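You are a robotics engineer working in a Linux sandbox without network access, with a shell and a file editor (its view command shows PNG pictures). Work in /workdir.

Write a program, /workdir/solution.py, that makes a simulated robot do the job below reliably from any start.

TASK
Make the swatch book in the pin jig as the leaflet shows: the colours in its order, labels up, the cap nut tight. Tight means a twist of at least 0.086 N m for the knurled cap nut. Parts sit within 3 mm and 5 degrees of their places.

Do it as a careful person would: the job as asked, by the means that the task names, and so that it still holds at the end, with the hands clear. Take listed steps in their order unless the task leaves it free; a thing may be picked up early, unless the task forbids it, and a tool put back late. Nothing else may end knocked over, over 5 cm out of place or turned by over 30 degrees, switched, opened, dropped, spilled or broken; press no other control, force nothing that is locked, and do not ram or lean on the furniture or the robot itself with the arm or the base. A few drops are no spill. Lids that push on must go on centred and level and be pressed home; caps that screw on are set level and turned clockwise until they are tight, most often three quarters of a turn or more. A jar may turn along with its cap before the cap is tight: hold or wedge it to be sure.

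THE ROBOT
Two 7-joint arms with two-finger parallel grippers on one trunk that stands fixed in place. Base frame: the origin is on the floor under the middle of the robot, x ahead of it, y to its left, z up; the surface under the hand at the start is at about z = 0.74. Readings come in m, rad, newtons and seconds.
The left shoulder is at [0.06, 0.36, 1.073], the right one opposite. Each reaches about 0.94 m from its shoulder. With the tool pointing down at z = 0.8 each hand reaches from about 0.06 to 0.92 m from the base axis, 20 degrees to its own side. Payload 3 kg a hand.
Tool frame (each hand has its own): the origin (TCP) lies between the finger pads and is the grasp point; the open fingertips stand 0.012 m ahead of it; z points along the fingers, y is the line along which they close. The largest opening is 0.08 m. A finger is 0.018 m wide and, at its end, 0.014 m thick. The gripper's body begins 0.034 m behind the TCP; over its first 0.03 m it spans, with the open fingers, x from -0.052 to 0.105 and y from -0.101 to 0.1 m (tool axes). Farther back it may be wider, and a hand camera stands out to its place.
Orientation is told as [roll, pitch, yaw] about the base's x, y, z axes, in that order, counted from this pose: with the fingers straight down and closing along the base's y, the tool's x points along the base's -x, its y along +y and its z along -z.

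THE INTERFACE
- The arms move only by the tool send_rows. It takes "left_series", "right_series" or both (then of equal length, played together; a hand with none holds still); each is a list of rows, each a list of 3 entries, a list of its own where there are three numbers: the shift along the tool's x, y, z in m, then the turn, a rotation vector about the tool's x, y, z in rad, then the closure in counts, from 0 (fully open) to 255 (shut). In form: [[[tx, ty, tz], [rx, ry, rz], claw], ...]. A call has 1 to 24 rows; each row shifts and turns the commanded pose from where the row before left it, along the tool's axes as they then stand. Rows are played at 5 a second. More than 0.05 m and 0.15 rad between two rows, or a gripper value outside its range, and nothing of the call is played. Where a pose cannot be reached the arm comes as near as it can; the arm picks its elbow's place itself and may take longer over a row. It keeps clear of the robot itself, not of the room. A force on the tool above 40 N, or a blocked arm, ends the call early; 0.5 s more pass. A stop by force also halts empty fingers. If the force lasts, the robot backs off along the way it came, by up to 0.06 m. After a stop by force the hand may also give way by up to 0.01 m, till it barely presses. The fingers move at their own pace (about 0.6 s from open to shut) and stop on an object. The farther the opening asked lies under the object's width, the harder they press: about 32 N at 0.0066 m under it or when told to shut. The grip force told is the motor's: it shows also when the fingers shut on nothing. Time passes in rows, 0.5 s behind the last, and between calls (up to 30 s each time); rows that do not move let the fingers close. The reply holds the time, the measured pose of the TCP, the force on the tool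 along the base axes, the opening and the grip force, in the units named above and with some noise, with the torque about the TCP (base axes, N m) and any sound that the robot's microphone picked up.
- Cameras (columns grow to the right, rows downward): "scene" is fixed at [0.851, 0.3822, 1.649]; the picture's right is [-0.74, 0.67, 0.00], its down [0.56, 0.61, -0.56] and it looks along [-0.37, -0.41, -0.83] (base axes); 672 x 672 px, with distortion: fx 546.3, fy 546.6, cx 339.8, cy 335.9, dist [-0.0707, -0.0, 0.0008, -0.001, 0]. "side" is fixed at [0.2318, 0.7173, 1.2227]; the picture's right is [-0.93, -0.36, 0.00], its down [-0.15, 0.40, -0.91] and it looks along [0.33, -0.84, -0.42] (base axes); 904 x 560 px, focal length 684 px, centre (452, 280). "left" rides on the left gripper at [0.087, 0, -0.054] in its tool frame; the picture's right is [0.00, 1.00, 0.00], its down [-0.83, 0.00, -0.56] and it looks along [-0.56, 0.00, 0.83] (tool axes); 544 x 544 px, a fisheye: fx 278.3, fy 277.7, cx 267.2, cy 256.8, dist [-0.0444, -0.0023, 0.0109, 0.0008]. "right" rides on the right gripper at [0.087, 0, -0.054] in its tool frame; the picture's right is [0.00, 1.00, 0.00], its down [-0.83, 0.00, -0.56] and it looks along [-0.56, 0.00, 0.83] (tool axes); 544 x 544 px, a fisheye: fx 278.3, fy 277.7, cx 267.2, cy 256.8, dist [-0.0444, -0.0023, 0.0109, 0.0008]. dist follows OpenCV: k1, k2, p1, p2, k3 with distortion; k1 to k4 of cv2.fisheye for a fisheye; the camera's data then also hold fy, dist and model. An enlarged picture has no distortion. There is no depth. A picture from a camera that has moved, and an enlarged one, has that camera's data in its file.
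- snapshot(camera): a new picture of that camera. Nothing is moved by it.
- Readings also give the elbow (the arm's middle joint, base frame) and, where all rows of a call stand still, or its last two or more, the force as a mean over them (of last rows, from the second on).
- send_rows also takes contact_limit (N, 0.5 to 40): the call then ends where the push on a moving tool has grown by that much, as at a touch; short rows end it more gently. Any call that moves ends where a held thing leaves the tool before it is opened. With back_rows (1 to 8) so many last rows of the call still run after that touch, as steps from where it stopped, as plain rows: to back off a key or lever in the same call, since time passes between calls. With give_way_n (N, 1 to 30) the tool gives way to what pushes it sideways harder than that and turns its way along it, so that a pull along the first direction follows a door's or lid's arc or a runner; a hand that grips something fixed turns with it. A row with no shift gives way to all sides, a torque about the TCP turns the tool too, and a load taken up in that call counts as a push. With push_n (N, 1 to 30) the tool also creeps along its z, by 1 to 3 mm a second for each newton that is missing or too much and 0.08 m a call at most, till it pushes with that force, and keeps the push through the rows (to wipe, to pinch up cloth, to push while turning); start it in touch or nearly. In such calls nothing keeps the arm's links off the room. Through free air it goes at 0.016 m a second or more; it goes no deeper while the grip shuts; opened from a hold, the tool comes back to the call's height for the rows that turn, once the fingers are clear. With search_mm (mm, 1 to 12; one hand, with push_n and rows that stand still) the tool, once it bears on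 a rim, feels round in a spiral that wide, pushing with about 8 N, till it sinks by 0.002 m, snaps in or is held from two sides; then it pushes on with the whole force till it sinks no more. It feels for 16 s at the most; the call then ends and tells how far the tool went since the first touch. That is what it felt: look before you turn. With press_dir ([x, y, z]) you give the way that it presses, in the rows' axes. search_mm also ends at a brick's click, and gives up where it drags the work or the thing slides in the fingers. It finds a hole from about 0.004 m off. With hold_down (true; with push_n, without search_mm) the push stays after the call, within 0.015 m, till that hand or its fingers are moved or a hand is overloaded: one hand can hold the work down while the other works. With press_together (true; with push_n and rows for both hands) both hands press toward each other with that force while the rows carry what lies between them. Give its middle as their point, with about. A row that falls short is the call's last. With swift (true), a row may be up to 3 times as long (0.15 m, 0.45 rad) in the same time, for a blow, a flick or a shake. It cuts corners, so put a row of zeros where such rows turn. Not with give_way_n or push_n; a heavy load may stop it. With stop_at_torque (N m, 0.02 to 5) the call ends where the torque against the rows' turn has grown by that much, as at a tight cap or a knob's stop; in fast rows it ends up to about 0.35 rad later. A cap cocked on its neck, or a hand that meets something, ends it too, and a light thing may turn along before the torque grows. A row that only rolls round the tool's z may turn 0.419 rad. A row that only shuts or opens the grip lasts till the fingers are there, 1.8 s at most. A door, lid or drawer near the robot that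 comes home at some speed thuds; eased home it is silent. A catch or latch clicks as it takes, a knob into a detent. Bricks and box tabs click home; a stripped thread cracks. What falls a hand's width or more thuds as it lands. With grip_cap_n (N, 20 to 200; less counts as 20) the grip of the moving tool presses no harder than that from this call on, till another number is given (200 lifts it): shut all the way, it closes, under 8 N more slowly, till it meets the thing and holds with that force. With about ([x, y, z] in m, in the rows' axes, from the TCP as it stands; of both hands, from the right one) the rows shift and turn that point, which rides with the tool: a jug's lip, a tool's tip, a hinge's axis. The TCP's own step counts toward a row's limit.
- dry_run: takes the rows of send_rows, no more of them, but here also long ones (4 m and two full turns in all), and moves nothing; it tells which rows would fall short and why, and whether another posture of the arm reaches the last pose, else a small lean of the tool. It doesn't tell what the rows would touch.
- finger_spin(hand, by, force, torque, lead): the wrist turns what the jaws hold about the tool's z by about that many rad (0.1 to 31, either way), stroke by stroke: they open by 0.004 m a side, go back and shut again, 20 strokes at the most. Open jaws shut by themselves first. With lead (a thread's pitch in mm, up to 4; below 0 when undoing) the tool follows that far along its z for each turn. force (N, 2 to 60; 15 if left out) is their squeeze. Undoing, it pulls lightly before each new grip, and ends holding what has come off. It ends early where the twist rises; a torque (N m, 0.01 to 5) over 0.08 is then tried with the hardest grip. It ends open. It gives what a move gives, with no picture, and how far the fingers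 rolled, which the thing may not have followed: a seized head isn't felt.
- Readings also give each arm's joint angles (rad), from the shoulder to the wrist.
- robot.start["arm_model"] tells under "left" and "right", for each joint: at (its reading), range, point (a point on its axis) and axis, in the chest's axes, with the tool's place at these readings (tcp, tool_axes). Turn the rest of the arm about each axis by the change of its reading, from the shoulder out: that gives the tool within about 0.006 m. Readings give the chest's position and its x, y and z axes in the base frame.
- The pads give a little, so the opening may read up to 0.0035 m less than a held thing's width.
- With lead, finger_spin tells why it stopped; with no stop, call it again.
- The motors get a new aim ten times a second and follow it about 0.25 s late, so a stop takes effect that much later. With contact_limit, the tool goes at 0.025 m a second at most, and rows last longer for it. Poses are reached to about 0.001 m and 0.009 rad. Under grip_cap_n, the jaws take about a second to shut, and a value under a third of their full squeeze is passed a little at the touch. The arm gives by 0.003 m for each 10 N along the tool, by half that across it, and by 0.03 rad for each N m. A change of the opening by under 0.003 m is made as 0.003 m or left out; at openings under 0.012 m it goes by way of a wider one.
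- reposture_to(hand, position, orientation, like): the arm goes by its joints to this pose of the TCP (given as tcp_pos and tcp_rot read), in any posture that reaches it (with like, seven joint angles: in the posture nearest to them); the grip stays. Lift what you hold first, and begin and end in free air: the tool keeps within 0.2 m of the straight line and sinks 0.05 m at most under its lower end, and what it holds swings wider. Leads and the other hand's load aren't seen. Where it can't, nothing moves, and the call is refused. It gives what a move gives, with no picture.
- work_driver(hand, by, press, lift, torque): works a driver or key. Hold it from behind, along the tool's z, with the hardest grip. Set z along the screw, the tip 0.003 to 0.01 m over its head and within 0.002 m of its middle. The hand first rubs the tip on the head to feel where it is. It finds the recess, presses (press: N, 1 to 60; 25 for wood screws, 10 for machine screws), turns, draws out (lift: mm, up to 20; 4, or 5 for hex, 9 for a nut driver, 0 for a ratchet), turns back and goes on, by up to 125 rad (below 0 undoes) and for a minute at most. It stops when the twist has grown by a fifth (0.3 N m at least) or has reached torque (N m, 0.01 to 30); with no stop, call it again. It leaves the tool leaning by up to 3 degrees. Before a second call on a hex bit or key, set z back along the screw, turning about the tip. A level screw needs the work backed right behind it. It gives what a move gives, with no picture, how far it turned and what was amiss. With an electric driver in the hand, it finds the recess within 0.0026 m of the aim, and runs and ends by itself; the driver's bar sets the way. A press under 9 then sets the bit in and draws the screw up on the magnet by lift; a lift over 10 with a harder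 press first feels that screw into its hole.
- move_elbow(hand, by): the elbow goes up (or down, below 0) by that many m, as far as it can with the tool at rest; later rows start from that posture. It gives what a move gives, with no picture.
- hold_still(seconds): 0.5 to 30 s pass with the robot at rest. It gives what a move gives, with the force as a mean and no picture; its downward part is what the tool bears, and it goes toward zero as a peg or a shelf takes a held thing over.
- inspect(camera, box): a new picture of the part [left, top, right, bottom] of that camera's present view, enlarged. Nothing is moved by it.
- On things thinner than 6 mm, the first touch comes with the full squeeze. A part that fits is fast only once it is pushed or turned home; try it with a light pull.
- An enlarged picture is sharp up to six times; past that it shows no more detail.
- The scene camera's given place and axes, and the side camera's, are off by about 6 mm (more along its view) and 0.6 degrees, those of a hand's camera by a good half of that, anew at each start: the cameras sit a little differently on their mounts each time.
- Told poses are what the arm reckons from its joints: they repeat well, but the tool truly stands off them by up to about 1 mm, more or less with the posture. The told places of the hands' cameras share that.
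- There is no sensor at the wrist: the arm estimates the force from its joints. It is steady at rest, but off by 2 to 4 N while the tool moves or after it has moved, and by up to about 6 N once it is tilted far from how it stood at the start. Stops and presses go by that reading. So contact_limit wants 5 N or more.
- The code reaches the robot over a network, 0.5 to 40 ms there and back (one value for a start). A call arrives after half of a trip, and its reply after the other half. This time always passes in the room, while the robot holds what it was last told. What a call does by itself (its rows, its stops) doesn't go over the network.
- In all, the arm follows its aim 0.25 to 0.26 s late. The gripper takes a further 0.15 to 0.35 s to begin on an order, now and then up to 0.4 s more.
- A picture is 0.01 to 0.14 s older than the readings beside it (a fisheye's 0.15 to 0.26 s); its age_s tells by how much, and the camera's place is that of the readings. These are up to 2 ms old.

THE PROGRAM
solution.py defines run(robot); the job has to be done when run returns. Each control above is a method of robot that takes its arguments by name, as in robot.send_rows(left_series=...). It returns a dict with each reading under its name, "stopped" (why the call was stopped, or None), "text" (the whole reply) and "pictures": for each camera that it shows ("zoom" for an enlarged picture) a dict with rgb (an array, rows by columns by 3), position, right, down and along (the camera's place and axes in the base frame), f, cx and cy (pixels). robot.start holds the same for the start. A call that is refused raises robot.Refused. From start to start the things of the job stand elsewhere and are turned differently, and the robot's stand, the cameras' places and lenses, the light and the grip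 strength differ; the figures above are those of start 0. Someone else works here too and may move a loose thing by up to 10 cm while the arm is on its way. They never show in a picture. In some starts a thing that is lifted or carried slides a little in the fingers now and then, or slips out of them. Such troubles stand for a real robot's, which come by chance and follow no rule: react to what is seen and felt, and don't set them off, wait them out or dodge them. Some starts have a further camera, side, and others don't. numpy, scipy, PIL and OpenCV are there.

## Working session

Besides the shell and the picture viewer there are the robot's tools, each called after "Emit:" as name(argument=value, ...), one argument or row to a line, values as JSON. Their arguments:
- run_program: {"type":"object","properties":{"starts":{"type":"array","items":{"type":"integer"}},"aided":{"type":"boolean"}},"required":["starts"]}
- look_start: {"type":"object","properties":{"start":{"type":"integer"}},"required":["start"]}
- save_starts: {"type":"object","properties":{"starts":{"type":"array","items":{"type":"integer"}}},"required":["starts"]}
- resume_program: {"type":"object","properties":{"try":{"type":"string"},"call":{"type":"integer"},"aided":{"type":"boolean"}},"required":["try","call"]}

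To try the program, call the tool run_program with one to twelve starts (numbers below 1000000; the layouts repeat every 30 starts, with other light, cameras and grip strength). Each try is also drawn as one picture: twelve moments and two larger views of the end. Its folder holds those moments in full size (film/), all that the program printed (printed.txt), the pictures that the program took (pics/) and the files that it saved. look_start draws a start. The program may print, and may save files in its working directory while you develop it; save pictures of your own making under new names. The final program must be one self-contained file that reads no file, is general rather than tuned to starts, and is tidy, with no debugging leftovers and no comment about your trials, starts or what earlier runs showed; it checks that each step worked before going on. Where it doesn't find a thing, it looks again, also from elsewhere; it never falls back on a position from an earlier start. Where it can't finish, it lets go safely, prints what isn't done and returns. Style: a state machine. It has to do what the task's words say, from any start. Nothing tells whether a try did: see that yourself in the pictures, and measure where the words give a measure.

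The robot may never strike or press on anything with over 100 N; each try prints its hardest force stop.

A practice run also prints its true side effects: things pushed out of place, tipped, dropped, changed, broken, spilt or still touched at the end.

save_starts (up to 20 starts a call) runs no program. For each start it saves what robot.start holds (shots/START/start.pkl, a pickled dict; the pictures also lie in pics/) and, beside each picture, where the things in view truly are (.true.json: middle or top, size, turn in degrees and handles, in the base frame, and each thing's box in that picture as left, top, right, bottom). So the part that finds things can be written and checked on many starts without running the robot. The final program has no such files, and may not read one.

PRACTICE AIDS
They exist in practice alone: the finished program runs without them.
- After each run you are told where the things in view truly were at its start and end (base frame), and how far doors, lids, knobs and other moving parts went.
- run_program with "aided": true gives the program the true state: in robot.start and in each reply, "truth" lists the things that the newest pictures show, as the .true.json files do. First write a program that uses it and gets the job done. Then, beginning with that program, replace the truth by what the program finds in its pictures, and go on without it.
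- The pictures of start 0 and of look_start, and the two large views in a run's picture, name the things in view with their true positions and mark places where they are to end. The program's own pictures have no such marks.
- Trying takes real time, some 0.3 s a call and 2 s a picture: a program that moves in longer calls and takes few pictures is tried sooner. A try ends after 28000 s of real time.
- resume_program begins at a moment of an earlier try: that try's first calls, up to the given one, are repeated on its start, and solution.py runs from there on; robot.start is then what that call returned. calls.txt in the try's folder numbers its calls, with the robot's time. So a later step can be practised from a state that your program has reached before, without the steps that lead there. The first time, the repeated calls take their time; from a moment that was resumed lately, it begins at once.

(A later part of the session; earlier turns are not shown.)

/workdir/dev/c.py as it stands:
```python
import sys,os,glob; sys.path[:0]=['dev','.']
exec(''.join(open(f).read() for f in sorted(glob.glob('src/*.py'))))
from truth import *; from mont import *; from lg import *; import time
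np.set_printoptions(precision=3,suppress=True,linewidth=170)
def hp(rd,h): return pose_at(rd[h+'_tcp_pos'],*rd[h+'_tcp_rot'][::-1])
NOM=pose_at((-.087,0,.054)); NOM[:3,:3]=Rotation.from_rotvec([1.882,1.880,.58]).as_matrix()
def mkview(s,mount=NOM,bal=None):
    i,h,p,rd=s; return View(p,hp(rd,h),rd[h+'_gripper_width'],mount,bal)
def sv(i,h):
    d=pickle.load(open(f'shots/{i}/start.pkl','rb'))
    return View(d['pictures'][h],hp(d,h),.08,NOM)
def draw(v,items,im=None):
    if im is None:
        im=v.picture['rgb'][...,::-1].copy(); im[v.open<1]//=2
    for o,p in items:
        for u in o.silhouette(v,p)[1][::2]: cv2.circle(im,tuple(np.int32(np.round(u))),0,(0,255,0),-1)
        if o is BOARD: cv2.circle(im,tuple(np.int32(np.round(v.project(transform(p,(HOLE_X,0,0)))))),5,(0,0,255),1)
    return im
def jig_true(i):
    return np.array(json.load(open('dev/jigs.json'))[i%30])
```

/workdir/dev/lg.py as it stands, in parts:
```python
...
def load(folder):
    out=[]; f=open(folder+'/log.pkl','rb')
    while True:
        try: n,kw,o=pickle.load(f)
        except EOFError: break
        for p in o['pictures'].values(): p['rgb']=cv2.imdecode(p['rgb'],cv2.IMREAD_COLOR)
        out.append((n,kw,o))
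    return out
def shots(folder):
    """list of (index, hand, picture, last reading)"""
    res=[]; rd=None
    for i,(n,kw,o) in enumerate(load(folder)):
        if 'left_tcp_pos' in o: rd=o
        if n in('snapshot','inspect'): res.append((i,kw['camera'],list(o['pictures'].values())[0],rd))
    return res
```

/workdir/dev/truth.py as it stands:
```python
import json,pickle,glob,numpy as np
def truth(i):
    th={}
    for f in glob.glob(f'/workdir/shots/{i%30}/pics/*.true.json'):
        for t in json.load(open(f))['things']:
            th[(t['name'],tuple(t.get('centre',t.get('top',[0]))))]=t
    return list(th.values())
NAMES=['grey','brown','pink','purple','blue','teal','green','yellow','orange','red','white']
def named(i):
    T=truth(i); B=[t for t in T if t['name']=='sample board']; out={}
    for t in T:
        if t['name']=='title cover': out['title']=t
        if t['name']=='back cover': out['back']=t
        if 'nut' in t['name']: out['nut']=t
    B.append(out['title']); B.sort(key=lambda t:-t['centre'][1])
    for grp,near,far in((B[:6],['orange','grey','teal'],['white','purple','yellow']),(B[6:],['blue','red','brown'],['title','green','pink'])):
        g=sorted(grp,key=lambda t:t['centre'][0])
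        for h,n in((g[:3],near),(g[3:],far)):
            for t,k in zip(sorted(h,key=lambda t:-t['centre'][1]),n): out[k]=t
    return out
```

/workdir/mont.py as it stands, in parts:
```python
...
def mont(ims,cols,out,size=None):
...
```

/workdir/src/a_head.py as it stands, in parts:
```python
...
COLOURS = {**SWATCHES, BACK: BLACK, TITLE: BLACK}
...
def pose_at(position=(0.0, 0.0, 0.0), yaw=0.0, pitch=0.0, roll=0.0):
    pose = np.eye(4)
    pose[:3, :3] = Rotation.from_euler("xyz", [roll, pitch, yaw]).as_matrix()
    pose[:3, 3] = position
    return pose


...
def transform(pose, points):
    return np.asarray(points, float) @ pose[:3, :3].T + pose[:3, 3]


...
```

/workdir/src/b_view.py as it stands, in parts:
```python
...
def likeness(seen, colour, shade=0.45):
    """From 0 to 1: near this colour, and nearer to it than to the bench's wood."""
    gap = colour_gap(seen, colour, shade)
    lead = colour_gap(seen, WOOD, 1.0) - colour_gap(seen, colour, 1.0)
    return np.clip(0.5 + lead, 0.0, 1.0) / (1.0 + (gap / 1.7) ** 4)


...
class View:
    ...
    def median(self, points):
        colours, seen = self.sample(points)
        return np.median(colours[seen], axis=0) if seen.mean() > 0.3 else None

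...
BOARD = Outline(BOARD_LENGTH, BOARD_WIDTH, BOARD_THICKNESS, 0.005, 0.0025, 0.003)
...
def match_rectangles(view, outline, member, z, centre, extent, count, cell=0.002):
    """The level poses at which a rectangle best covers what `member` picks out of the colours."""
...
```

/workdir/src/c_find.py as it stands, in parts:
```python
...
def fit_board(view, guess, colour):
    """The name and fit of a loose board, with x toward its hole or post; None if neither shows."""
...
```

Emit:
run_program(
  starts=[1,2,3,4,5,6],
  aided=true,
)

```text
start 1: the program ran to its end; ended at 67 s after 37 calls; force stops 0; side effects: fan back is still touched; picture: runs/013_start1/film.png
truly, at the start (base frame, m): back cover middle [0.559, -0.02, 0.776], turned 166.0 degrees; sample board middle [0.514, 0.039, 0.755], turned -93.0 degrees; sample board middle [0.508, -0.452, 0.755], turned -91.0 degrees; sample board middle [0.664, -0.457, 0.755], turned -93.0 degrees; sample board middle [0.67, 0.03, 0.755], turned -92.0 degrees; sample board middle [0.513, -0.289, 0.755], turned -92.0 degrees; sample board middle [0.51, -0.043, 0.755], turned -94.0 degrees; sample board middle [0.667, -0.375, 0.755], turned -91.0 degrees; sample board middle [0.666, -0.051, 0.755], turned -94.0 degrees; sample board middle [0.519, 0.121, 0.755], turned -93.0 degrees; sample board middle [0.511, -0.37, 0.755], turned -91.0 degrees; sample board middle [0.675, 0.112, 0.755], turned -94.0 degrees; title cover middle [0.669, -0.293, 0.755], turned -92.0 degrees; knurled cap nut middle [0.655, -0.559, 0.746], turned 50.0 degrees; drying rack middle [0.589, -0.373, 0.747], turned -92.0 degrees; drying rack middle [0.592, 0.035, 0.747], turned -93.0 degrees
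truly, at the end (base frame, m): back cover middle [0.628, -0.171, 0.828], turned -90.0 degrees; sample board middle [0.514, 0.039, 0.755], turned -93.0 degrees; sample board middle [0.508, -0.452, 0.755], turned -91.0 degrees; sample board middle [0.664, -0.457, 0.755], turned -93.0 degrees; sample board middle [0.67, 0.03, 0.755], turned -92.0 degrees; sample board middle [0.513, -0.289, 0.755], turned -92.0 degrees; sample board middle [0.51, -0.043, 0.755], turned -94.0 degrees; sample board middle [0.667, -0.375, 0.755], turned -91.0 degrees; sample board middle [0.666, -0.051, 0.755], turned -94.0 degrees; sample board middle [0.519, 0.121, 0.755], turned -93.0 degrees; sample board middle [0.511, -0.37, 0.755], turned -91.0 degrees; sample board middle [0.675, 0.112, 0.755], turned -94.0 degrees; title cover middle [0.669, -0.293, 0.755], turned -92.0 degrees; knurled cap nut middle [0.655, -0.559, 0.746], turned 50.0 degrees; leaflet middle [0.858, -0.26, 0.873], turned -93.0 degrees; cover rest middle [0.483, -0.17, 0.747], turned -90.0 degrees
truly, parts that move: stitcher driver slides from 0 (shut) to 28 (open) mm: -0 at the start, -0 to -0 on the way, -0 at the end
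The leaflet's order: grey, brown, pink, purple, blue, teal, green, yellow, orange, red, white
back cover: it does not show between the fingers

start 2: the program ran to its end; ended at 145 s after 63 calls; force stops 0; side effects: none; picture: runs/013_start2/film.png
truly, at the start (base frame, m): back cover middle [0.591, 0.116, 0.776], turned 41.0 degrees; sample board middle [0.495, 0.098, 0.755], turned -87.0 degrees; sample board middle [0.501, -0.435, 0.755], turned -86.0 degrees; sample board middle [0.656, -0.427, 0.755], turned -88.0 degrees; sample board middle [0.651, 0.106, 0.755], turned -86.0 degrees; sample board middle [0.492, -0.271, 0.755], turned -87.0 degrees; sample board middle [0.499, 0.016, 0.755], turned -88.0 degrees; sample board middle [0.652, -0.346, 0.755], turned -86.0 degrees; sample board middle [0.655, 0.024, 0.755], turned -88.0 degrees; sample board middle [0.49, 0.182, 0.755], turned -87.0 degrees; sample board middle [0.497, -0.353, 0.755], turned -87.0 degrees; sample board middle [0.647, 0.188, 0.755], turned -88.0 degrees; title cover middle [0.648, -0.264, 0.755], turned -87.0 degrees; knurled cap nut middle [0.771, -0.507, 0.746], turned 103.0 degrees; punched section middle [0.681, 0.33, 0.829], turned -90.0 degrees; punched section middle [0.619, 0.33, 0.829], turned -90.0 degrees
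truly, at the end (base frame, m): back cover middle [0.591, 0.116, 0.776], turned 41.0 degrees; sample board middle [0.495, 0.098, 0.755], turned -87.0 degrees; sample board middle [0.501, -0.435, 0.755], turned -86.0 degrees; sample board middle [0.656, -0.427, 0.755], turned -88.0 degrees; sample board middle [0.651, 0.106, 0.755], turned -86.0 degrees; sample board middle [0.492, -0.271, 0.755], turned -87.0 degrees; sample board middle [0.499, 0.016, 0.755], turned -88.0 degrees; sample board middle [0.652, -0.346, 0.755], turned -86.0 degrees; sample board middle [0.655, 0.024, 0.755], turned -88.0 degrees; sample board middle [0.49, 0.182, 0.755], turned -87.0 degrees; sample board middle [0.497, -0.353, 0.755], turned -87.0 degrees; sample board middle [0.647, 0.188, 0.755], turned -88.0 degrees; title cover middle [0.648, -0.264, 0.755], turned -87.0 degrees; knurled cap nut middle [0.771, -0.507, 0.746], turned 103.0 degrees; drying rack middle [0.573, 0.102, 0.747], turned -87.0 degrees; back board middle [0.557, 0.33, 0.829], turned -90.0 degrees
truly, parts that move: stitcher driver slides from 0 (shut) to 28 (open) mm: -0 at the start, -0 to -0 on the way, -0 at the end
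The leaflet's order: grey, brown, pink, purple, blue, teal, green, yellow, orange, red, white
back cover: the right hand did not get to where it was sent
back cover: the right hand did not get to where it was sent
back cover: the right hand did not get to where it was sent
back cover: the right hand did not get to where it was sent
back cover: the right hand did not get to where it was sent
back cover: the right hand did not get to where it was sent
back cover: the right hand did not get to where it was sent

start 3: the program ran to its end; ended at 1166 s after 564 calls; force stops 0; side effects: none; picture: runs/013_start3/film.png
truly, at the start (base frame, m): back cover middle [0.356, -0.296, 0.776], turned 41.0 degrees; sample board middle [0.387, 0.102, 0.755], turned -89.0 degrees; sample board middle [0.375, -0.448, 0.755], turned -88.0 degrees; sample board middle [0.531, -0.445, 0.755], turned -90.0 degrees; sample board middle [0.543, 0.105, 0.755], turned -88.0 degrees; sample board middle [0.373, -0.284, 0.755], turned -89.0 degrees; sample board middle [0.388, 0.02, 0.755], turned -90.0 degrees; sample board middle [0.53, -0.363, 0.755], turned -88.0 degrees; sample board middle [0.544, 0.023, 0.755], turned -90.0 degrees; sample board middle [0.385, 0.184, 0.755], turned -88.0 degrees; sample board middle [0.374, -0.366, 0.755], turned -89.0 degrees; sample board middle [0.541, 0.187, 0.755], turned -90.0 degrees; title cover middle [0.529, -0.281, 0.755], turned -89.0 degrees; knurled cap nut middle [0.274, -0.137, 0.746], turned 59.0 degrees; stitcher flywheel middle [0.44, -0.638, 1.195], turned to -0.0 degrees (shut 0.0, open 360.0); stitcher driver middle [0.334, -0.736, 1.034], slid to -0.0 (shut 0.0, open 0.028)
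truly, at the end (base frame, m): back cover middle [0.478, -0.12, 0.778], turned -90.0 degrees; sample board middle [0.478, -0.12, 0.762], turned -90.0 degrees; sample board middle [0.375, -0.448, 0.755], turned -88.0 degrees; sample board middle [0.531, -0.445, 0.755], turned -90.0 degrees; sample board middle [0.543, 0.105, 0.755], turned -88.0 degrees; sample board middle [0.373, -0.284, 0.755], turned -90.0 degrees; sample board middle [0.388, 0.02, 0.755], turned -90.0 degrees; sample board middle [0.53, -0.363, 0.755], turned -88.0 degrees; sample board middle [0.544, 0.023, 0.755], turned -90.0 degrees; sample board middle [0.385, 0.184, 0.755], turned -88.0 degrees; sample board middle [0.374, -0.366, 0.755], turned -89.0 degrees; sample board middle [0.541, 0.187, 0.755], turned -90.0 degrees; title cover middle [0.529, -0.281, 0.755], turned -89.0 degrees; knurled cap nut middle [0.274, -0.137, 0.746], turned 59.0 degrees; drying rack middle [0.452, -0.365, 0.747], turned -89.0 degrees; back board middle [0.407, 0.33, 0.829], turned -90.0 degrees
truly, parts that move: stitcher flywheel turns from 0 (shut) to 360 (open) degrees: -0 at the start, -0 to -0 on the way, -0 at the end; stitcher driver slides from 0 (shut) to 28 (open) mm: -0 at the start, -0 to -0 on the way, -0 at the end
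The leaflet's order: grey, brown, pink, purple, blue, teal, green, yellow, orange, red, white
grey: it does not lie flat in the jig
grey: it does not stay where it was seen
grey: it does not stay where it was seen
grey: it does not stay where it was seen
grey: there is no room to grip it
grey: it does not stay where it was seen
grey: it was not found

start 4: the program ran to its end; ended at 139 s after 80 calls; force stops 0; side effects: none; picture: runs/013_start4/film.png
truly, at the start (base frame, m): back cover middle [0.526, 0.002, 0.775], turned -156.0 degrees; sample board middle [0.538, 0.144, 0.755], turned -91.0 degrees; sample board middle [0.511, -0.359, 0.755], turned -83.0 degrees; sample board middle [0.666, -0.343, 0.755], turned -85.0 degrees; sample board middle [0.694, 0.141, 0.755], turned -90.0 degrees; sample board middle [0.495, -0.196, 0.755], turned -84.0 degrees; sample board middle [0.536, 0.062, 0.755], turned -92.0 degrees; sample board middle [0.658, -0.262, 0.755], turned -83.0 degrees; sample board middle [0.692, 0.059, 0.755], turned -92.0 degrees; sample board middle [0.54, 0.226, 0.755], turned -91.0 degrees; sample board middle [0.503, -0.277, 0.755], turned -84.0 degrees; sample board middle [0.696, 0.223, 0.755], turned -92.0 degrees; title cover middle [0.65, -0.18, 0.755], turned -84.0 degrees; knurled cap nut middle [0.79, -0.252, 0.746], turned -39.0 degrees; drying rack middle [0.581, -0.27, 0.747], turned -84.0 degrees; drying rack middle [0.616, 0.143, 0.747], turned -91.0 degrees
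truly, at the end (base frame, m): back cover middle [0.526, 0.002, 0.775], turned -156.0 degrees; sample board middle [0.538, 0.144, 0.755], turned -91.0 degrees; sample board middle [0.511, -0.359, 0.755], turned -83.0 degrees; sample board middle [0.666, -0.343, 0.755], turned -85.0 degrees; sample board middle [0.694, 0.141, 0.755], turned -90.0 degrees; sample board middle [0.495, -0.196, 0.755], turned -84.0 degrees; sample board middle [0.536, 0.062, 0.755], turned -92.0 degrees; sample board middle [0.658, -0.262, 0.755], turned -83.0 degrees; sample board middle [0.692, 0.059, 0.755], turned -92.0 degrees; sample board middle [0.54, 0.226, 0.755], turned -91.0 degrees; sample board middle [0.503, -0.277, 0.755], turned -84.0 degrees; sample board middle [0.696, 0.223, 0.755], turned -92.0 degrees; title cover middle [0.65, -0.18, 0.755], turned -84.0 degrees; knurled cap nut middle [0.79, -0.252, 0.746], turned -39.0 degrees; cover rest middle [0.483, -0.07, 0.747], turned -90.0 degrees; drying rack middle [0.616, 0.143, 0.747], turned -91.0 degrees
truly, parts that move: stitcher driver slides from 0 (shut) to 28 (open) mm: -0 at the start, -0 to -0 on the way, -0 at the end
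The leaflet's order: grey, brown, pink, purple, blue, teal, green, yellow, orange, red, white
back cover: the fingers missed it
back cover: the fingers missed it
back cover: the fingers missed it
back cover: the fingers missed it
back cover: the fingers missed it
back cover: the fingers missed it
back cover: the fingers missed it

start 5: the program ran to its end; ended at 280 s after 173 calls; force stops 0; side effects: none; picture: runs/013_start5/film.png
truly, at the start (base frame, m): back cover middle [0.492, 0.202, 0.776], turned -90.0 degrees; sample board middle [0.471, 0.137, 0.755], turned -81.0 degrees; sample board middle [0.468, -0.366, 0.755], turned -90.0 degrees; sample board middle [0.624, -0.369, 0.755], turned -92.0 degrees; sample board middle [0.625, 0.161, 0.755], turned -80.0 degrees; sample board middle [0.47, -0.202, 0.755], turned -91.0 degrees; sample board middle [0.483, 0.056, 0.755], turned -82.0 degrees; sample board middle [0.625, -0.287, 0.755], turned -90.0 degrees; sample board middle [0.637, 0.08, 0.755], turned -82.0 degrees; sample board middle [0.459, 0.218, 0.755], turned -81.0 degrees; sample board middle [0.469, -0.284, 0.755], turned -90.0 degrees; sample board middle [0.613, 0.242, 0.755], turned -82.0 degrees; title cover middle [0.626, -0.205, 0.755], turned -91.0 degrees; knurled cap nut middle [0.411, -0.432, 0.746], turned 86.0 degrees; back board middle [0.507, 0.38, 0.829], turned -90.0 degrees; punched section middle [0.569, 0.38, 0.829], turned -90.0 degrees
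truly, at the end (base frame, m): back cover middle [0.578, -0.07, 0.778], turned -90.0 degrees; sample board middle [0.579, -0.07, 0.762], turned -90.0 degrees; sample board middle [0.578, -0.07, 0.764], turned -90.0 degrees; sample board middle [0.579, -0.071, 0.767], turned -90.0 degrees; sample board middle [0.578, -0.07, 0.769], turned -91.0 degrees; sample board middle [0.47, -0.202, 0.755], turned -91.0 degrees; sample board middle [0.483, 0.056, 0.755], turned -82.0 degrees; sample board middle [0.625, -0.287, 0.755], turned -90.0 degrees; sample board middle [0.637, 0.08, 0.755], turned -82.0 degrees; sample board middle [0.459, 0.218, 0.755], turned -81.0 degrees; sample board middle [0.469, -0.284, 0.755], turned -90.0 degrees; sample board middle [0.613, 0.242, 0.755], turned -83.0 degrees; title cover middle [0.626, -0.205, 0.755], turned -91.0 degrees; knurled cap nut middle [0.411, -0.432, 0.746], turned 86.0 degrees; drying rack middle [0.547, -0.286, 0.747], turned -91.0 degrees; cover rest middle [0.433, -0.07, 0.747], turned -90.0 degrees
The leaflet's order: grey, brown, pink, purple, blue, teal, green, yellow, orange, red, white
blue: there is no room to grip it
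blue: there is no room to grip it
blue: there is no room to grip it
blue: there is no room to grip it
blue: there is no room to grip it
blue: there is no room to grip it
blue: there is no room to grip it

start 6: the program ran to its end; ended at 416 s after 225 calls; force stops 0; side effects: none; picture: runs/013_start6/film.png
truly, at the start (base frame, m): back cover middle [0.534, -0.241, 0.776], turned 9.0 degrees; sample board middle [0.473, 0.179, 0.755], turned -95.0 degrees; sample board middle [0.516, -0.403, 0.755], turned -94.0 degrees; sample board middle [0.671, -0.416, 0.755], turned -96.0 degrees; sample board middle [0.628, 0.164, 0.755], turned -94.0 degrees; sample board middle [0.529, -0.24, 0.755], turned -95.0 degrees; sample board middle [0.465, 0.097, 0.755], turned -96.0 degrees; sample board middle [0.678, -0.335, 0.755], turned -94.0 degrees; sample board middle [0.62, 0.083, 0.755], turned -96.0 degrees; sample board middle [0.48, 0.26, 0.755], turned -95.0 degrees; sample board middle [0.522, -0.321, 0.755], turned -94.0 degrees; sample board middle [0.636, 0.246, 0.755], turned -96.0 degrees; title cover middle [0.685, -0.253, 0.755], turned -95.0 degrees; knurled cap nut middle [0.393, -0.241, 0.746], turned -164.0 degrees; punched section middle [0.569, 0.38, 0.829], turned -90.0 degrees; back board middle [0.507, 0.38, 0.829], turned -90.0 degrees
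truly, at the end (base frame, m): back cover middle [0.578, -0.071, 0.778], turned -90.0 degrees; sample board middle [0.579, -0.07, 0.762], turned -91.0 degrees; sample board middle [0.516, -0.403, 0.755], turned -94.0 degrees; sample board middle [0.671, -0.416, 0.755], turned -96.0 degrees; sample board middle [0.628, 0.164, 0.755], turned -94.0 degrees; sample board middle [0.529, -0.24, 0.755], turned -95.0 degrees; sample board middle [0.465, 0.097, 0.755], turned -96.0 degrees; sample board middle [0.678, -0.335, 0.755], turned -94.0 degrees; sample board middle [0.62, 0.083, 0.755], turned -96.0 degrees; sample board middle [0.48, 0.26, 0.755], turned -95.0 degrees; sample board middle [0.522, -0.321, 0.755], turned -94.0 degrees; sample board middle [0.636, 0.246, 0.755], turned -96.0 degrees; title cover middle [0.685, -0.253, 0.755], turned -95.0 degrees; knurled cap nut middle [0.393, -0.241, 0.746], turned -164.0 degrees; punched section middle [0.445, 0.38, 0.829], turned -90.0 degrees; drying rack middle [0.6, -0.328, 0.747], turned -95.0 degrees
truly, parts that move: stitcher driver slides from 0 (shut) to 28 (open) mm: -0 at the start, -0 to -0 on the way, -0 at the end
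The leaflet's order: grey, brown, pink, purple, blue, teal, green, yellow, orange, red, white
brown: it was not found
brown: it was not found
brown: it was not found
brown: it was not found
brown: it was not found
brown: it was not found
brown: it was not found
```

```bash
cd /workdir; cat > fs.sh <<'EOF'
# fs.sh run lines [which]
f=$(ls -d runs/$1)/trace.txt; n=$(grep -n SETBACK $f | sed -n ${3:-1}p | cut -d: -f1); echo "--- $1"; sed -n "$((n-$2)),${n}p" $f | sed 's/ t=[0-9.]*//; s/, /,/g' | cut -c1-${4:-250}
EOF
sh fs.sh 013_start1 11; sh fs.sh 013_start2 3 1 400; sh fs.sh 013_start3 3; sh fs.sh 013_start4 7; sh fs.sh 013_start5 6; grep -A5 "== next_part ..brown" runs/013_start6/trace.txt | cut -c1-200;  grep find_boards runs/013_start6/trace.txt | head -3| cut -c1-200
```

```text
--- 013_start1
31 snap l 
  # find_boards back cover [559.8,-19.7,759.2] rpy[-0.1,-0.0,-104.4] s=0.97 c=[-0.483 -0.004  0.002] rel=0.00 ev=[ 0.    1.   -0.05  0.03]
  # == pick ['back cover']
32 send l  p=[547.6,-66.5,813.2] r=[0.0,-0.22,-1.821] w=0.0401 g=0.1 F=[-0.8,0.5,-0.5] q=[0.2,0.7,0.5,1.9,-0.2,0.5,-1.1]
33 send l {'contact_limit': 7} p=[547.6,-66.6,782.4] r=[0.0,-0.22,-1.821] w=0.0401 g=0.1 F=[0.9,1.8,1.0] q=[0.3,0.8,0.4,1.9,-0.2,0.5,-1.1]
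34 send l {'grip_cap_n': 30} p=[547.6,-66.6,782.4] r=[0.0,-0.22,-1.821] w=0.0054 g=26.3 F=[0.8,1.8,0.9] q=[0.3,0.8,0.4,1.9,-0.2,0.5,-1.1]
35 send l  p=[547.4,-66.8,803.2] r=[0.0,-0.22,-1.821] w=0.0054 g=26.6 F=[0.5,1.0,-2.6] q=[0.2,0.7,0.5,1.9,-0.2,0.5,-1.1]
  # == align ['back cover']
36 send l  p=[676.1,-170.7,834.7] r=[-0.004,-0.222,-0.005] w=0.0054 g=26.0 F=[-0.3,0.1,-0.1] q=[0.8,1.1,-0.1,1.0,-0.0,0.9,0.8]
37 snap l 
  # fit_held_board None
  # SETBACK it does not show between the fingers
--- 013_start2
  # == next_part ['back cover']
  # == approach ['back cover']
27 send r  p=[566.9,107.7,872.7] r=[-0.005,-0.033,2.1] w=0.0399 g=0.0 F=[-0.6,-0.5,1.3] q=[-0.2,1.4,1.4,1.6,-1.4,1.4,-0.8] !! ['right hand out of reach,approached as far as the arm can: row 19 (row 19: the arm would meet the other arm; short by 0.01 m and 0.052 rad)']
  # SETBACK the right hand did not get to where it was sent
--- 013_start3
61 snap l 
  # fit_outline look_at_jig d=[-0.0,-0.2,0.7] rpy[-0.0,0.0,0.1] s=0.95
  # fit_outline check d=[0.3,0.5,2.0] rpy[-0.4,-1.9,0.2] s=0.94
  # SETBACK it does not lie flat in the jig
--- 013_start4
28 send l  p=[545.6,-42.3,845.6] r=[-0.063,-0.04,-1.145] w=0.04 g=0.2 F=[-1.0,0.3,0.6] q=[0.3,0.6,0.4,1.9,-0.2,0.7,-0.4]
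29 snap l 
  # find_boards back cover [523.9,2.6,758.2] rpy[-3.0,5.6,-66.6] s=0.96 c=[-0.572 -0.008 -0.025] rel=0.00 ev=[ 1.    0.    0.07 -0.01]
  # == pick ['back cover']
30 send l  p=[545.7,-42.5,806.9] r=[-0.05,-0.04,-1.15] w=0.04 g=0.1 F=[-1.6,1.5,2.7] q=[0.4,0.7,0.3,1.9,-0.2,0.6,-0.3]
31 send l {'contact_limit': 7} p=[545.6,-42.6,807.0] r=[-0.049,-0.042,-1.15] w=0.04 g=0.0 F=[-2.0,-0.3,2.5] q=[0.4,0.7,0.3,1.9,-0.2,0.6,-0.3] !! ["stopped in row 3 (left hand): the force on the tool changed by as much as was asked; the commanded pose
32 send l {'grip_cap_n': 30} p=[545.6,-42.5,806.9] r=[-0.049,-0.042,-1.15] w=0.0 g=9.6 F=[-1.3,-0.5,1.2] q=[0.4,0.7,0.3,1.9,-0.2,0.6,-0.3]
  # SETBACK the fingers missed it
--- 013_start5
  # == approach ['blue']
  # == slide ['blue']
141 send l  p=[449.5,238.7,1007.8] r=[0.0,0.002,0.004] w=0.0654 g=0.0 F=[-0.7,0.6,-0.6] q=[0.1,-0.3,0.2,2.6,0.1,0.9,0.2]
142 send r  p=[469.6,-194.6,842.0] r=[-0.005,0.0,-1.59] w=0.0517 g=0.0 F=[0.5,-0.1,-1.3] q=[0.0,0.2,0.3,2.6,-0.1,0.4,2.1]
143 snap r 
  # find_boards blue [470.8,-203.2,756.8] rpy[1.7,-0.1,-0.9] s=1.00 c=[-0.069 -0.307 -0.515] rel=-0.10 ev=[ 0.    0.    1.58 -0.  ]
  # SETBACK there is no room to grip it
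  # == next_part ['brown']
  # == search ['brown']
63 send l  t=98.5 p=[450.0,239.4,1007.1] r=[-0.004,0.002,-0.005] w=0.0654 g=0.1 F=[-0.5,0.7,0.5] q=[0.2,-0.3,0.1,2.6,0.1,0.9,0.2]
64 send r  t=101.5 p=[527.0,-70.7,967.5] r=[0.005,0.0,-0.003] w=0.03 g=0.2 F=[2.2,0.2,0.6] q=[0.2,0.1,0.4,2.2,-0.1,0.8,0.6]
65 snap r 
  # find_boards {'purple': 1.0, 'blue': 1.0, 'teal': 0.95, 'green': 0.91, 'yellow': 1.0, 'red': 1.0, 'title cover': 0.94}
  # find_boards {'grey': 1.0, 'white': 1.0, 'purple': 1.0, 'teal': 1.0, 'yellow': 1.0, 'orange': 1.0}
  # find_boards {'back cover': 0.95, 'title cover': 0.95, 'pink': 1.0, 'blue': 0.69, 'green': 1.0, 'red': 0.87}
  # find_boards back cover [533.9, -240.8, 759.1] rpy[-0.3, 0.5, 99.0] s=0.95 c=[-0.504  0.003 -0.018] rel=0.00 ev=[ 0.    1.   -0.01  0.05]
```

```bash
cd /workdir && cat >> dev/c.py <<'EOF'
def states(folder):
    out=[]; f=open(folder+'/states.pkl','rb')
    while True:
        try: out.append(pickle.load(f))
        except EOFError: return out
_C={}
def getview(run,i):
    folder='runs/'+run
    if run not in _C: _C.clear(); _C[run]=({s[0]:s for s in shots(folder)},states(folder))
    S,ST=_C[run]; s=S[i]; a=ST[-1][2][1]; st=[x for x in ST if x[0]<i][-1]
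    return mkview(s,a['mount'][s[1]],a['balance'][s[1]]),st
def bright(im): return np.clip(im*(110/np.median(im[100:300,150:400])),0,255).astype(np.uint8)
EOF
grep -h bench_lim runs/013*/trace.txt | tr '\n' ' '; python - <<'EOF'
import sys; sys.path[:0]=['dev','.']
from c import *
ims=[]
v,st=getview('013_start1',37); ims.append(draw(v,[(BOARD,v.hand_pose@st[2][0]['held'])]))
v,st=getview('013_start4',29); ims.append(draw(v,[]))
v,st=getview('013_start6',67); print(v.hand_pose[:3,3]); T=named(6)['brown']; g=pose_at([*T['centre'][:2],.7564],np.radians(T['yaw']+90))
print(v.median(transform(g,BOARD.within)),v.median(transform(g,BOARD.points+.01*BOARD.normals)))
n,f=fit_board(v,g,COLOURS['brown']); print(n,f)
ims.append(draw(v,[(BOARD,f.pose)]))
print(getview('013_start5',143)[1][2][2]['beyond the right end'][1:])
mont([bright(i) for i in ims],3,'v/a.png')
EOF
```

```text
  # bench_limits [0.398 0.576]   # bench_limits [ inf 0.45]   # bench_limits [0.4   0.574]   # bench_limits [  inf 0.448]   # bench_limits [0.398 0.576]   # bench_limits [  inf 0.448]   # bench_limits [0.398 0.576]   # bench_limits [ inf 0.45]   # bench_limits [0.4  0.57]   # bench_limits [  inf 0.448]   # bench_limits [0.396 0.574]   # bench_limits [  inf 0.448] Traceback (most recent call last):
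  File "<stdin>", line 6, in <module>
  File "/workdir/dev/c.py", line 30, in getview
    S,ST=_C[run]; s=S[i]; a=ST[-1][2][1]; st=[x for x in ST if x[0]<i][-1]
                    ~^^^
KeyError: 67
```

View /workdir/v/a.png

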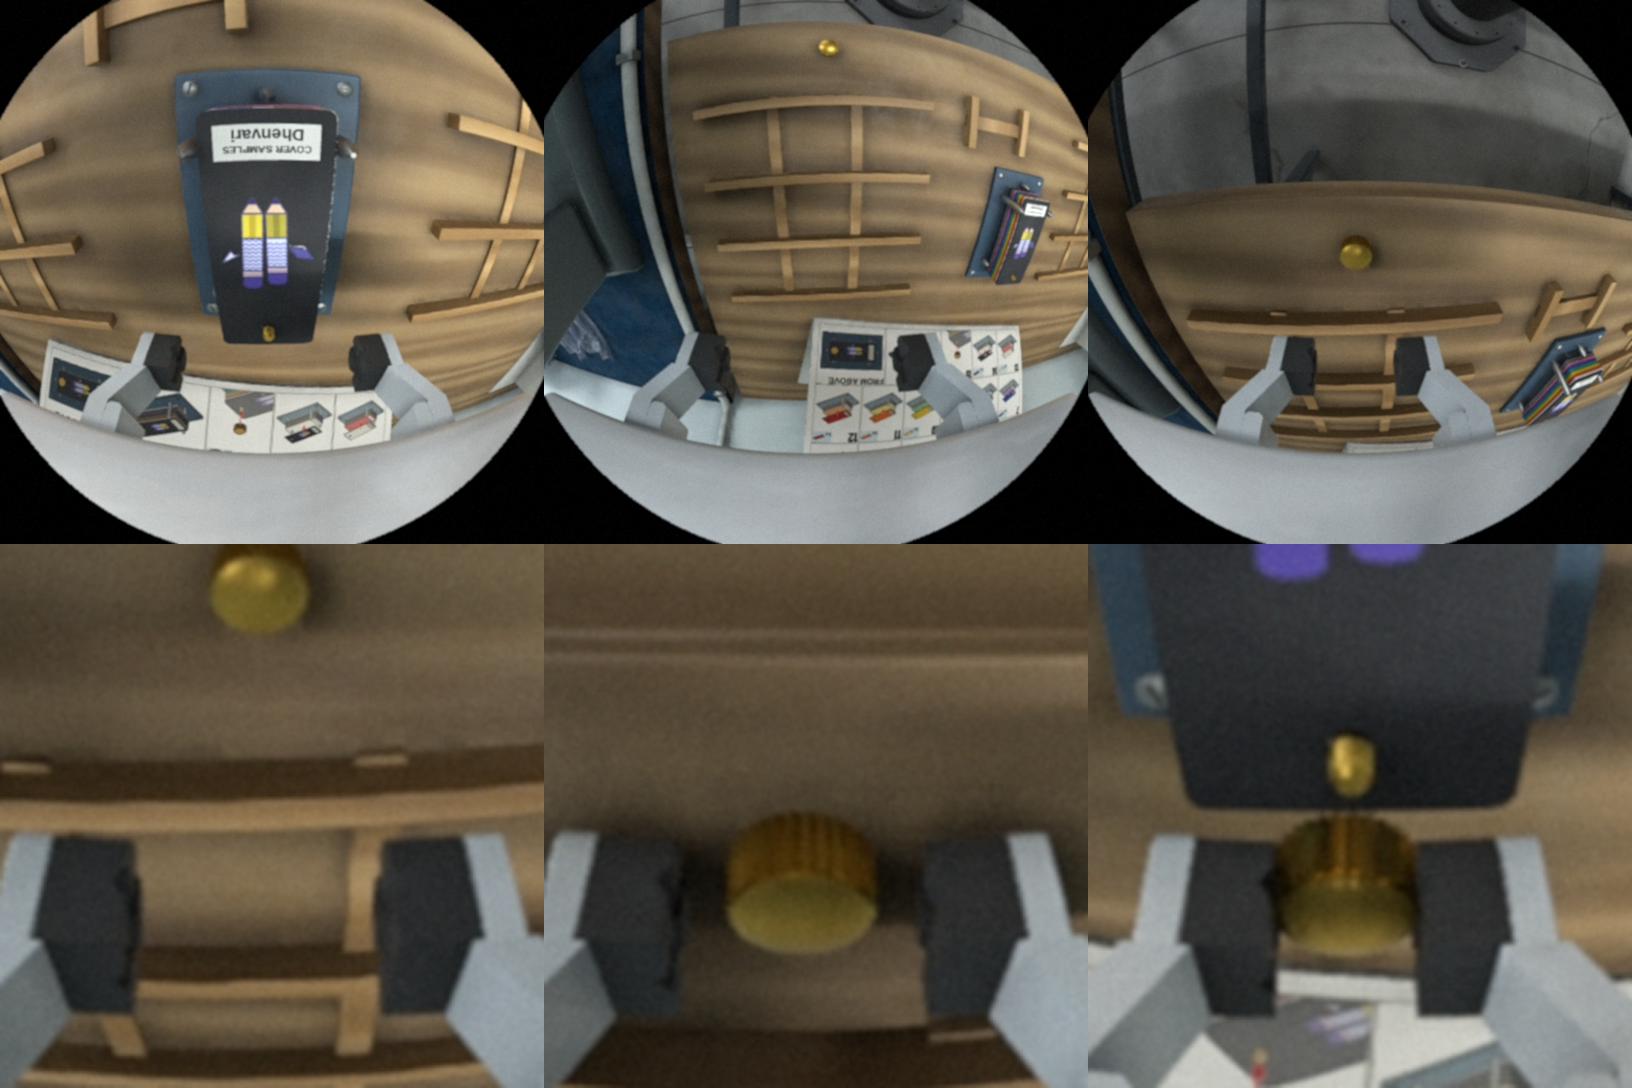

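```bash
cd /workdir && python - <<'EOF'
import sys; sys.path[:0]=['dev','.']
from c import *
ims=[]
v,st=getview('013_start1',37); ims.append(draw(v,[(BOARD,v.hand_pose@st[2][0]['held'])]))
v,st=getview('013_start4',29); ims.append(draw(v,[]))
T=named(6)['brown']; g=pose_at([*T['centre'][:2],.7564],np.radians(T['yaw']+90))
for s in shots('runs/013_start6'):
  if 60<s[0]<90 and s[1]=='right':
    v,st=getview('013_start6',s[0]); n,f=fit_board(v,g,COLOURS['brown'])
    print(s[0],v.hand_pose[:3,3],v.median(transform(g,BOARD.within)),v.median(transform(g,BOARD.points+.01*BOARD.normals)),n,f.support,getattr(f,'evidence',0),[p[:2,3] for p in match_rectangles(v,BOARD,lambda c:likeness(c,COLOURS['brown']),.7564,v.hand_pose[:2,3],.28,5)])
    last=draw(v,[(BOARD,f.pose)])
mont([bright(i) for i in ims+[last]],3,'v/a.png',(450,450))
EOF
```

```text
65 [ 0.527 -0.071  0.968] [-0.291  0.284  0.249] [-0.298  0.183  0.274] brown 0.9230769230769231 [ 0.    0.    0.33 -0.  ] []
71 [ 0.447 -0.221  0.967] [-0.41   0.291  0.255] [-0.536  0.182  0.27 ] brown 0.9615384615384616 [ 0.    0.    0.54 -0.  ] [array([ 0.535, -0.405]), array([ 0.499, -0.401]), array([ 0.571, -0.403]), array([ 0.463, -0.399]), array([ 0.549, -0.439])]
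73 [ 0.534 -0.406  0.832] [-0.347  0.302  0.261] [-0.272  0.183  0.273] brown 0.9923076923076923 [ 0.    0.    1.14 -0.  ] [array([ 0.53 , -0.404]), array([ 0.494, -0.4  ]), array([ 0.566, -0.406]), array([ 0.554, -0.44 ]), array([ 0.552, -0.372])]
75 [ 0.526 -0.341  0.968] [-0.294  0.289  0.245] [-0.285  0.185  0.276] brown 0.9923076923076923 [ 0.    0.    0.65 -0.  ] [array([ 0.528, -0.403]), array([ 0.492, -0.401]), array([ 0.564, -0.405]), array([ 0.504, -0.367]), array([ 0.55 , -0.439])]
77 [ 0.551 -0.409  0.819] [-0.478  0.303  0.261] [-0.349  0.178  0.276] brown 0.9769230769230769 [ 0.    0.    0.94 -0.  ] [array([ 0.515, -0.403]), array([ 0.551, -0.405]), array([ 0.479, -0.399]), array([ 0.499, -0.369]), array([ 0.555, -0.441])]
79 [ 0.526 -0.341  0.968] [-0.298  0.293  0.245] [-0.299  0.182  0.276] brown 0.9846153846153847 [ 0.    0.    0.54 -0.  ] [array([ 0.528, -0.403]), array([ 0.492, -0.401]), array([ 0.564, -0.405]), array([ 0.504, -0.367]), array([ 0.552, -0.439])]
81 [ 0.636 -0.29   0.968] [-0.262  0.288  0.246] [-0.238  0.177  0.272] brown 0.9153846153846154 [ 0.    0.    1.02 -0.  ] [array([ 0.53 , -0.404]), array([ 0.494, -0.4  ]), array([ 0.566, -0.408]), array([ 0.558, -0.372]), array([ 0.546, -0.439])]
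83 [ 0.446 -0.221  0.968] [-0.402  0.29   0.254] [-0.526  0.184  0.268] brown 0.9538461538461539 [ 0.    0.    0.37 -0.  ] [array([ 0.53 , -0.405]), array([ 0.494, -0.401]), array([ 0.566, -0.403]), array([ 0.55 , -0.437]), array([ 0.506, -0.367])]
85 [ 0.526 -0.071  0.968] [-0.355  0.289  0.251] [-0.358  0.183  0.271] brown 0.9538461538461539 [ 0.    0.    0.32 -0.  ] []
```

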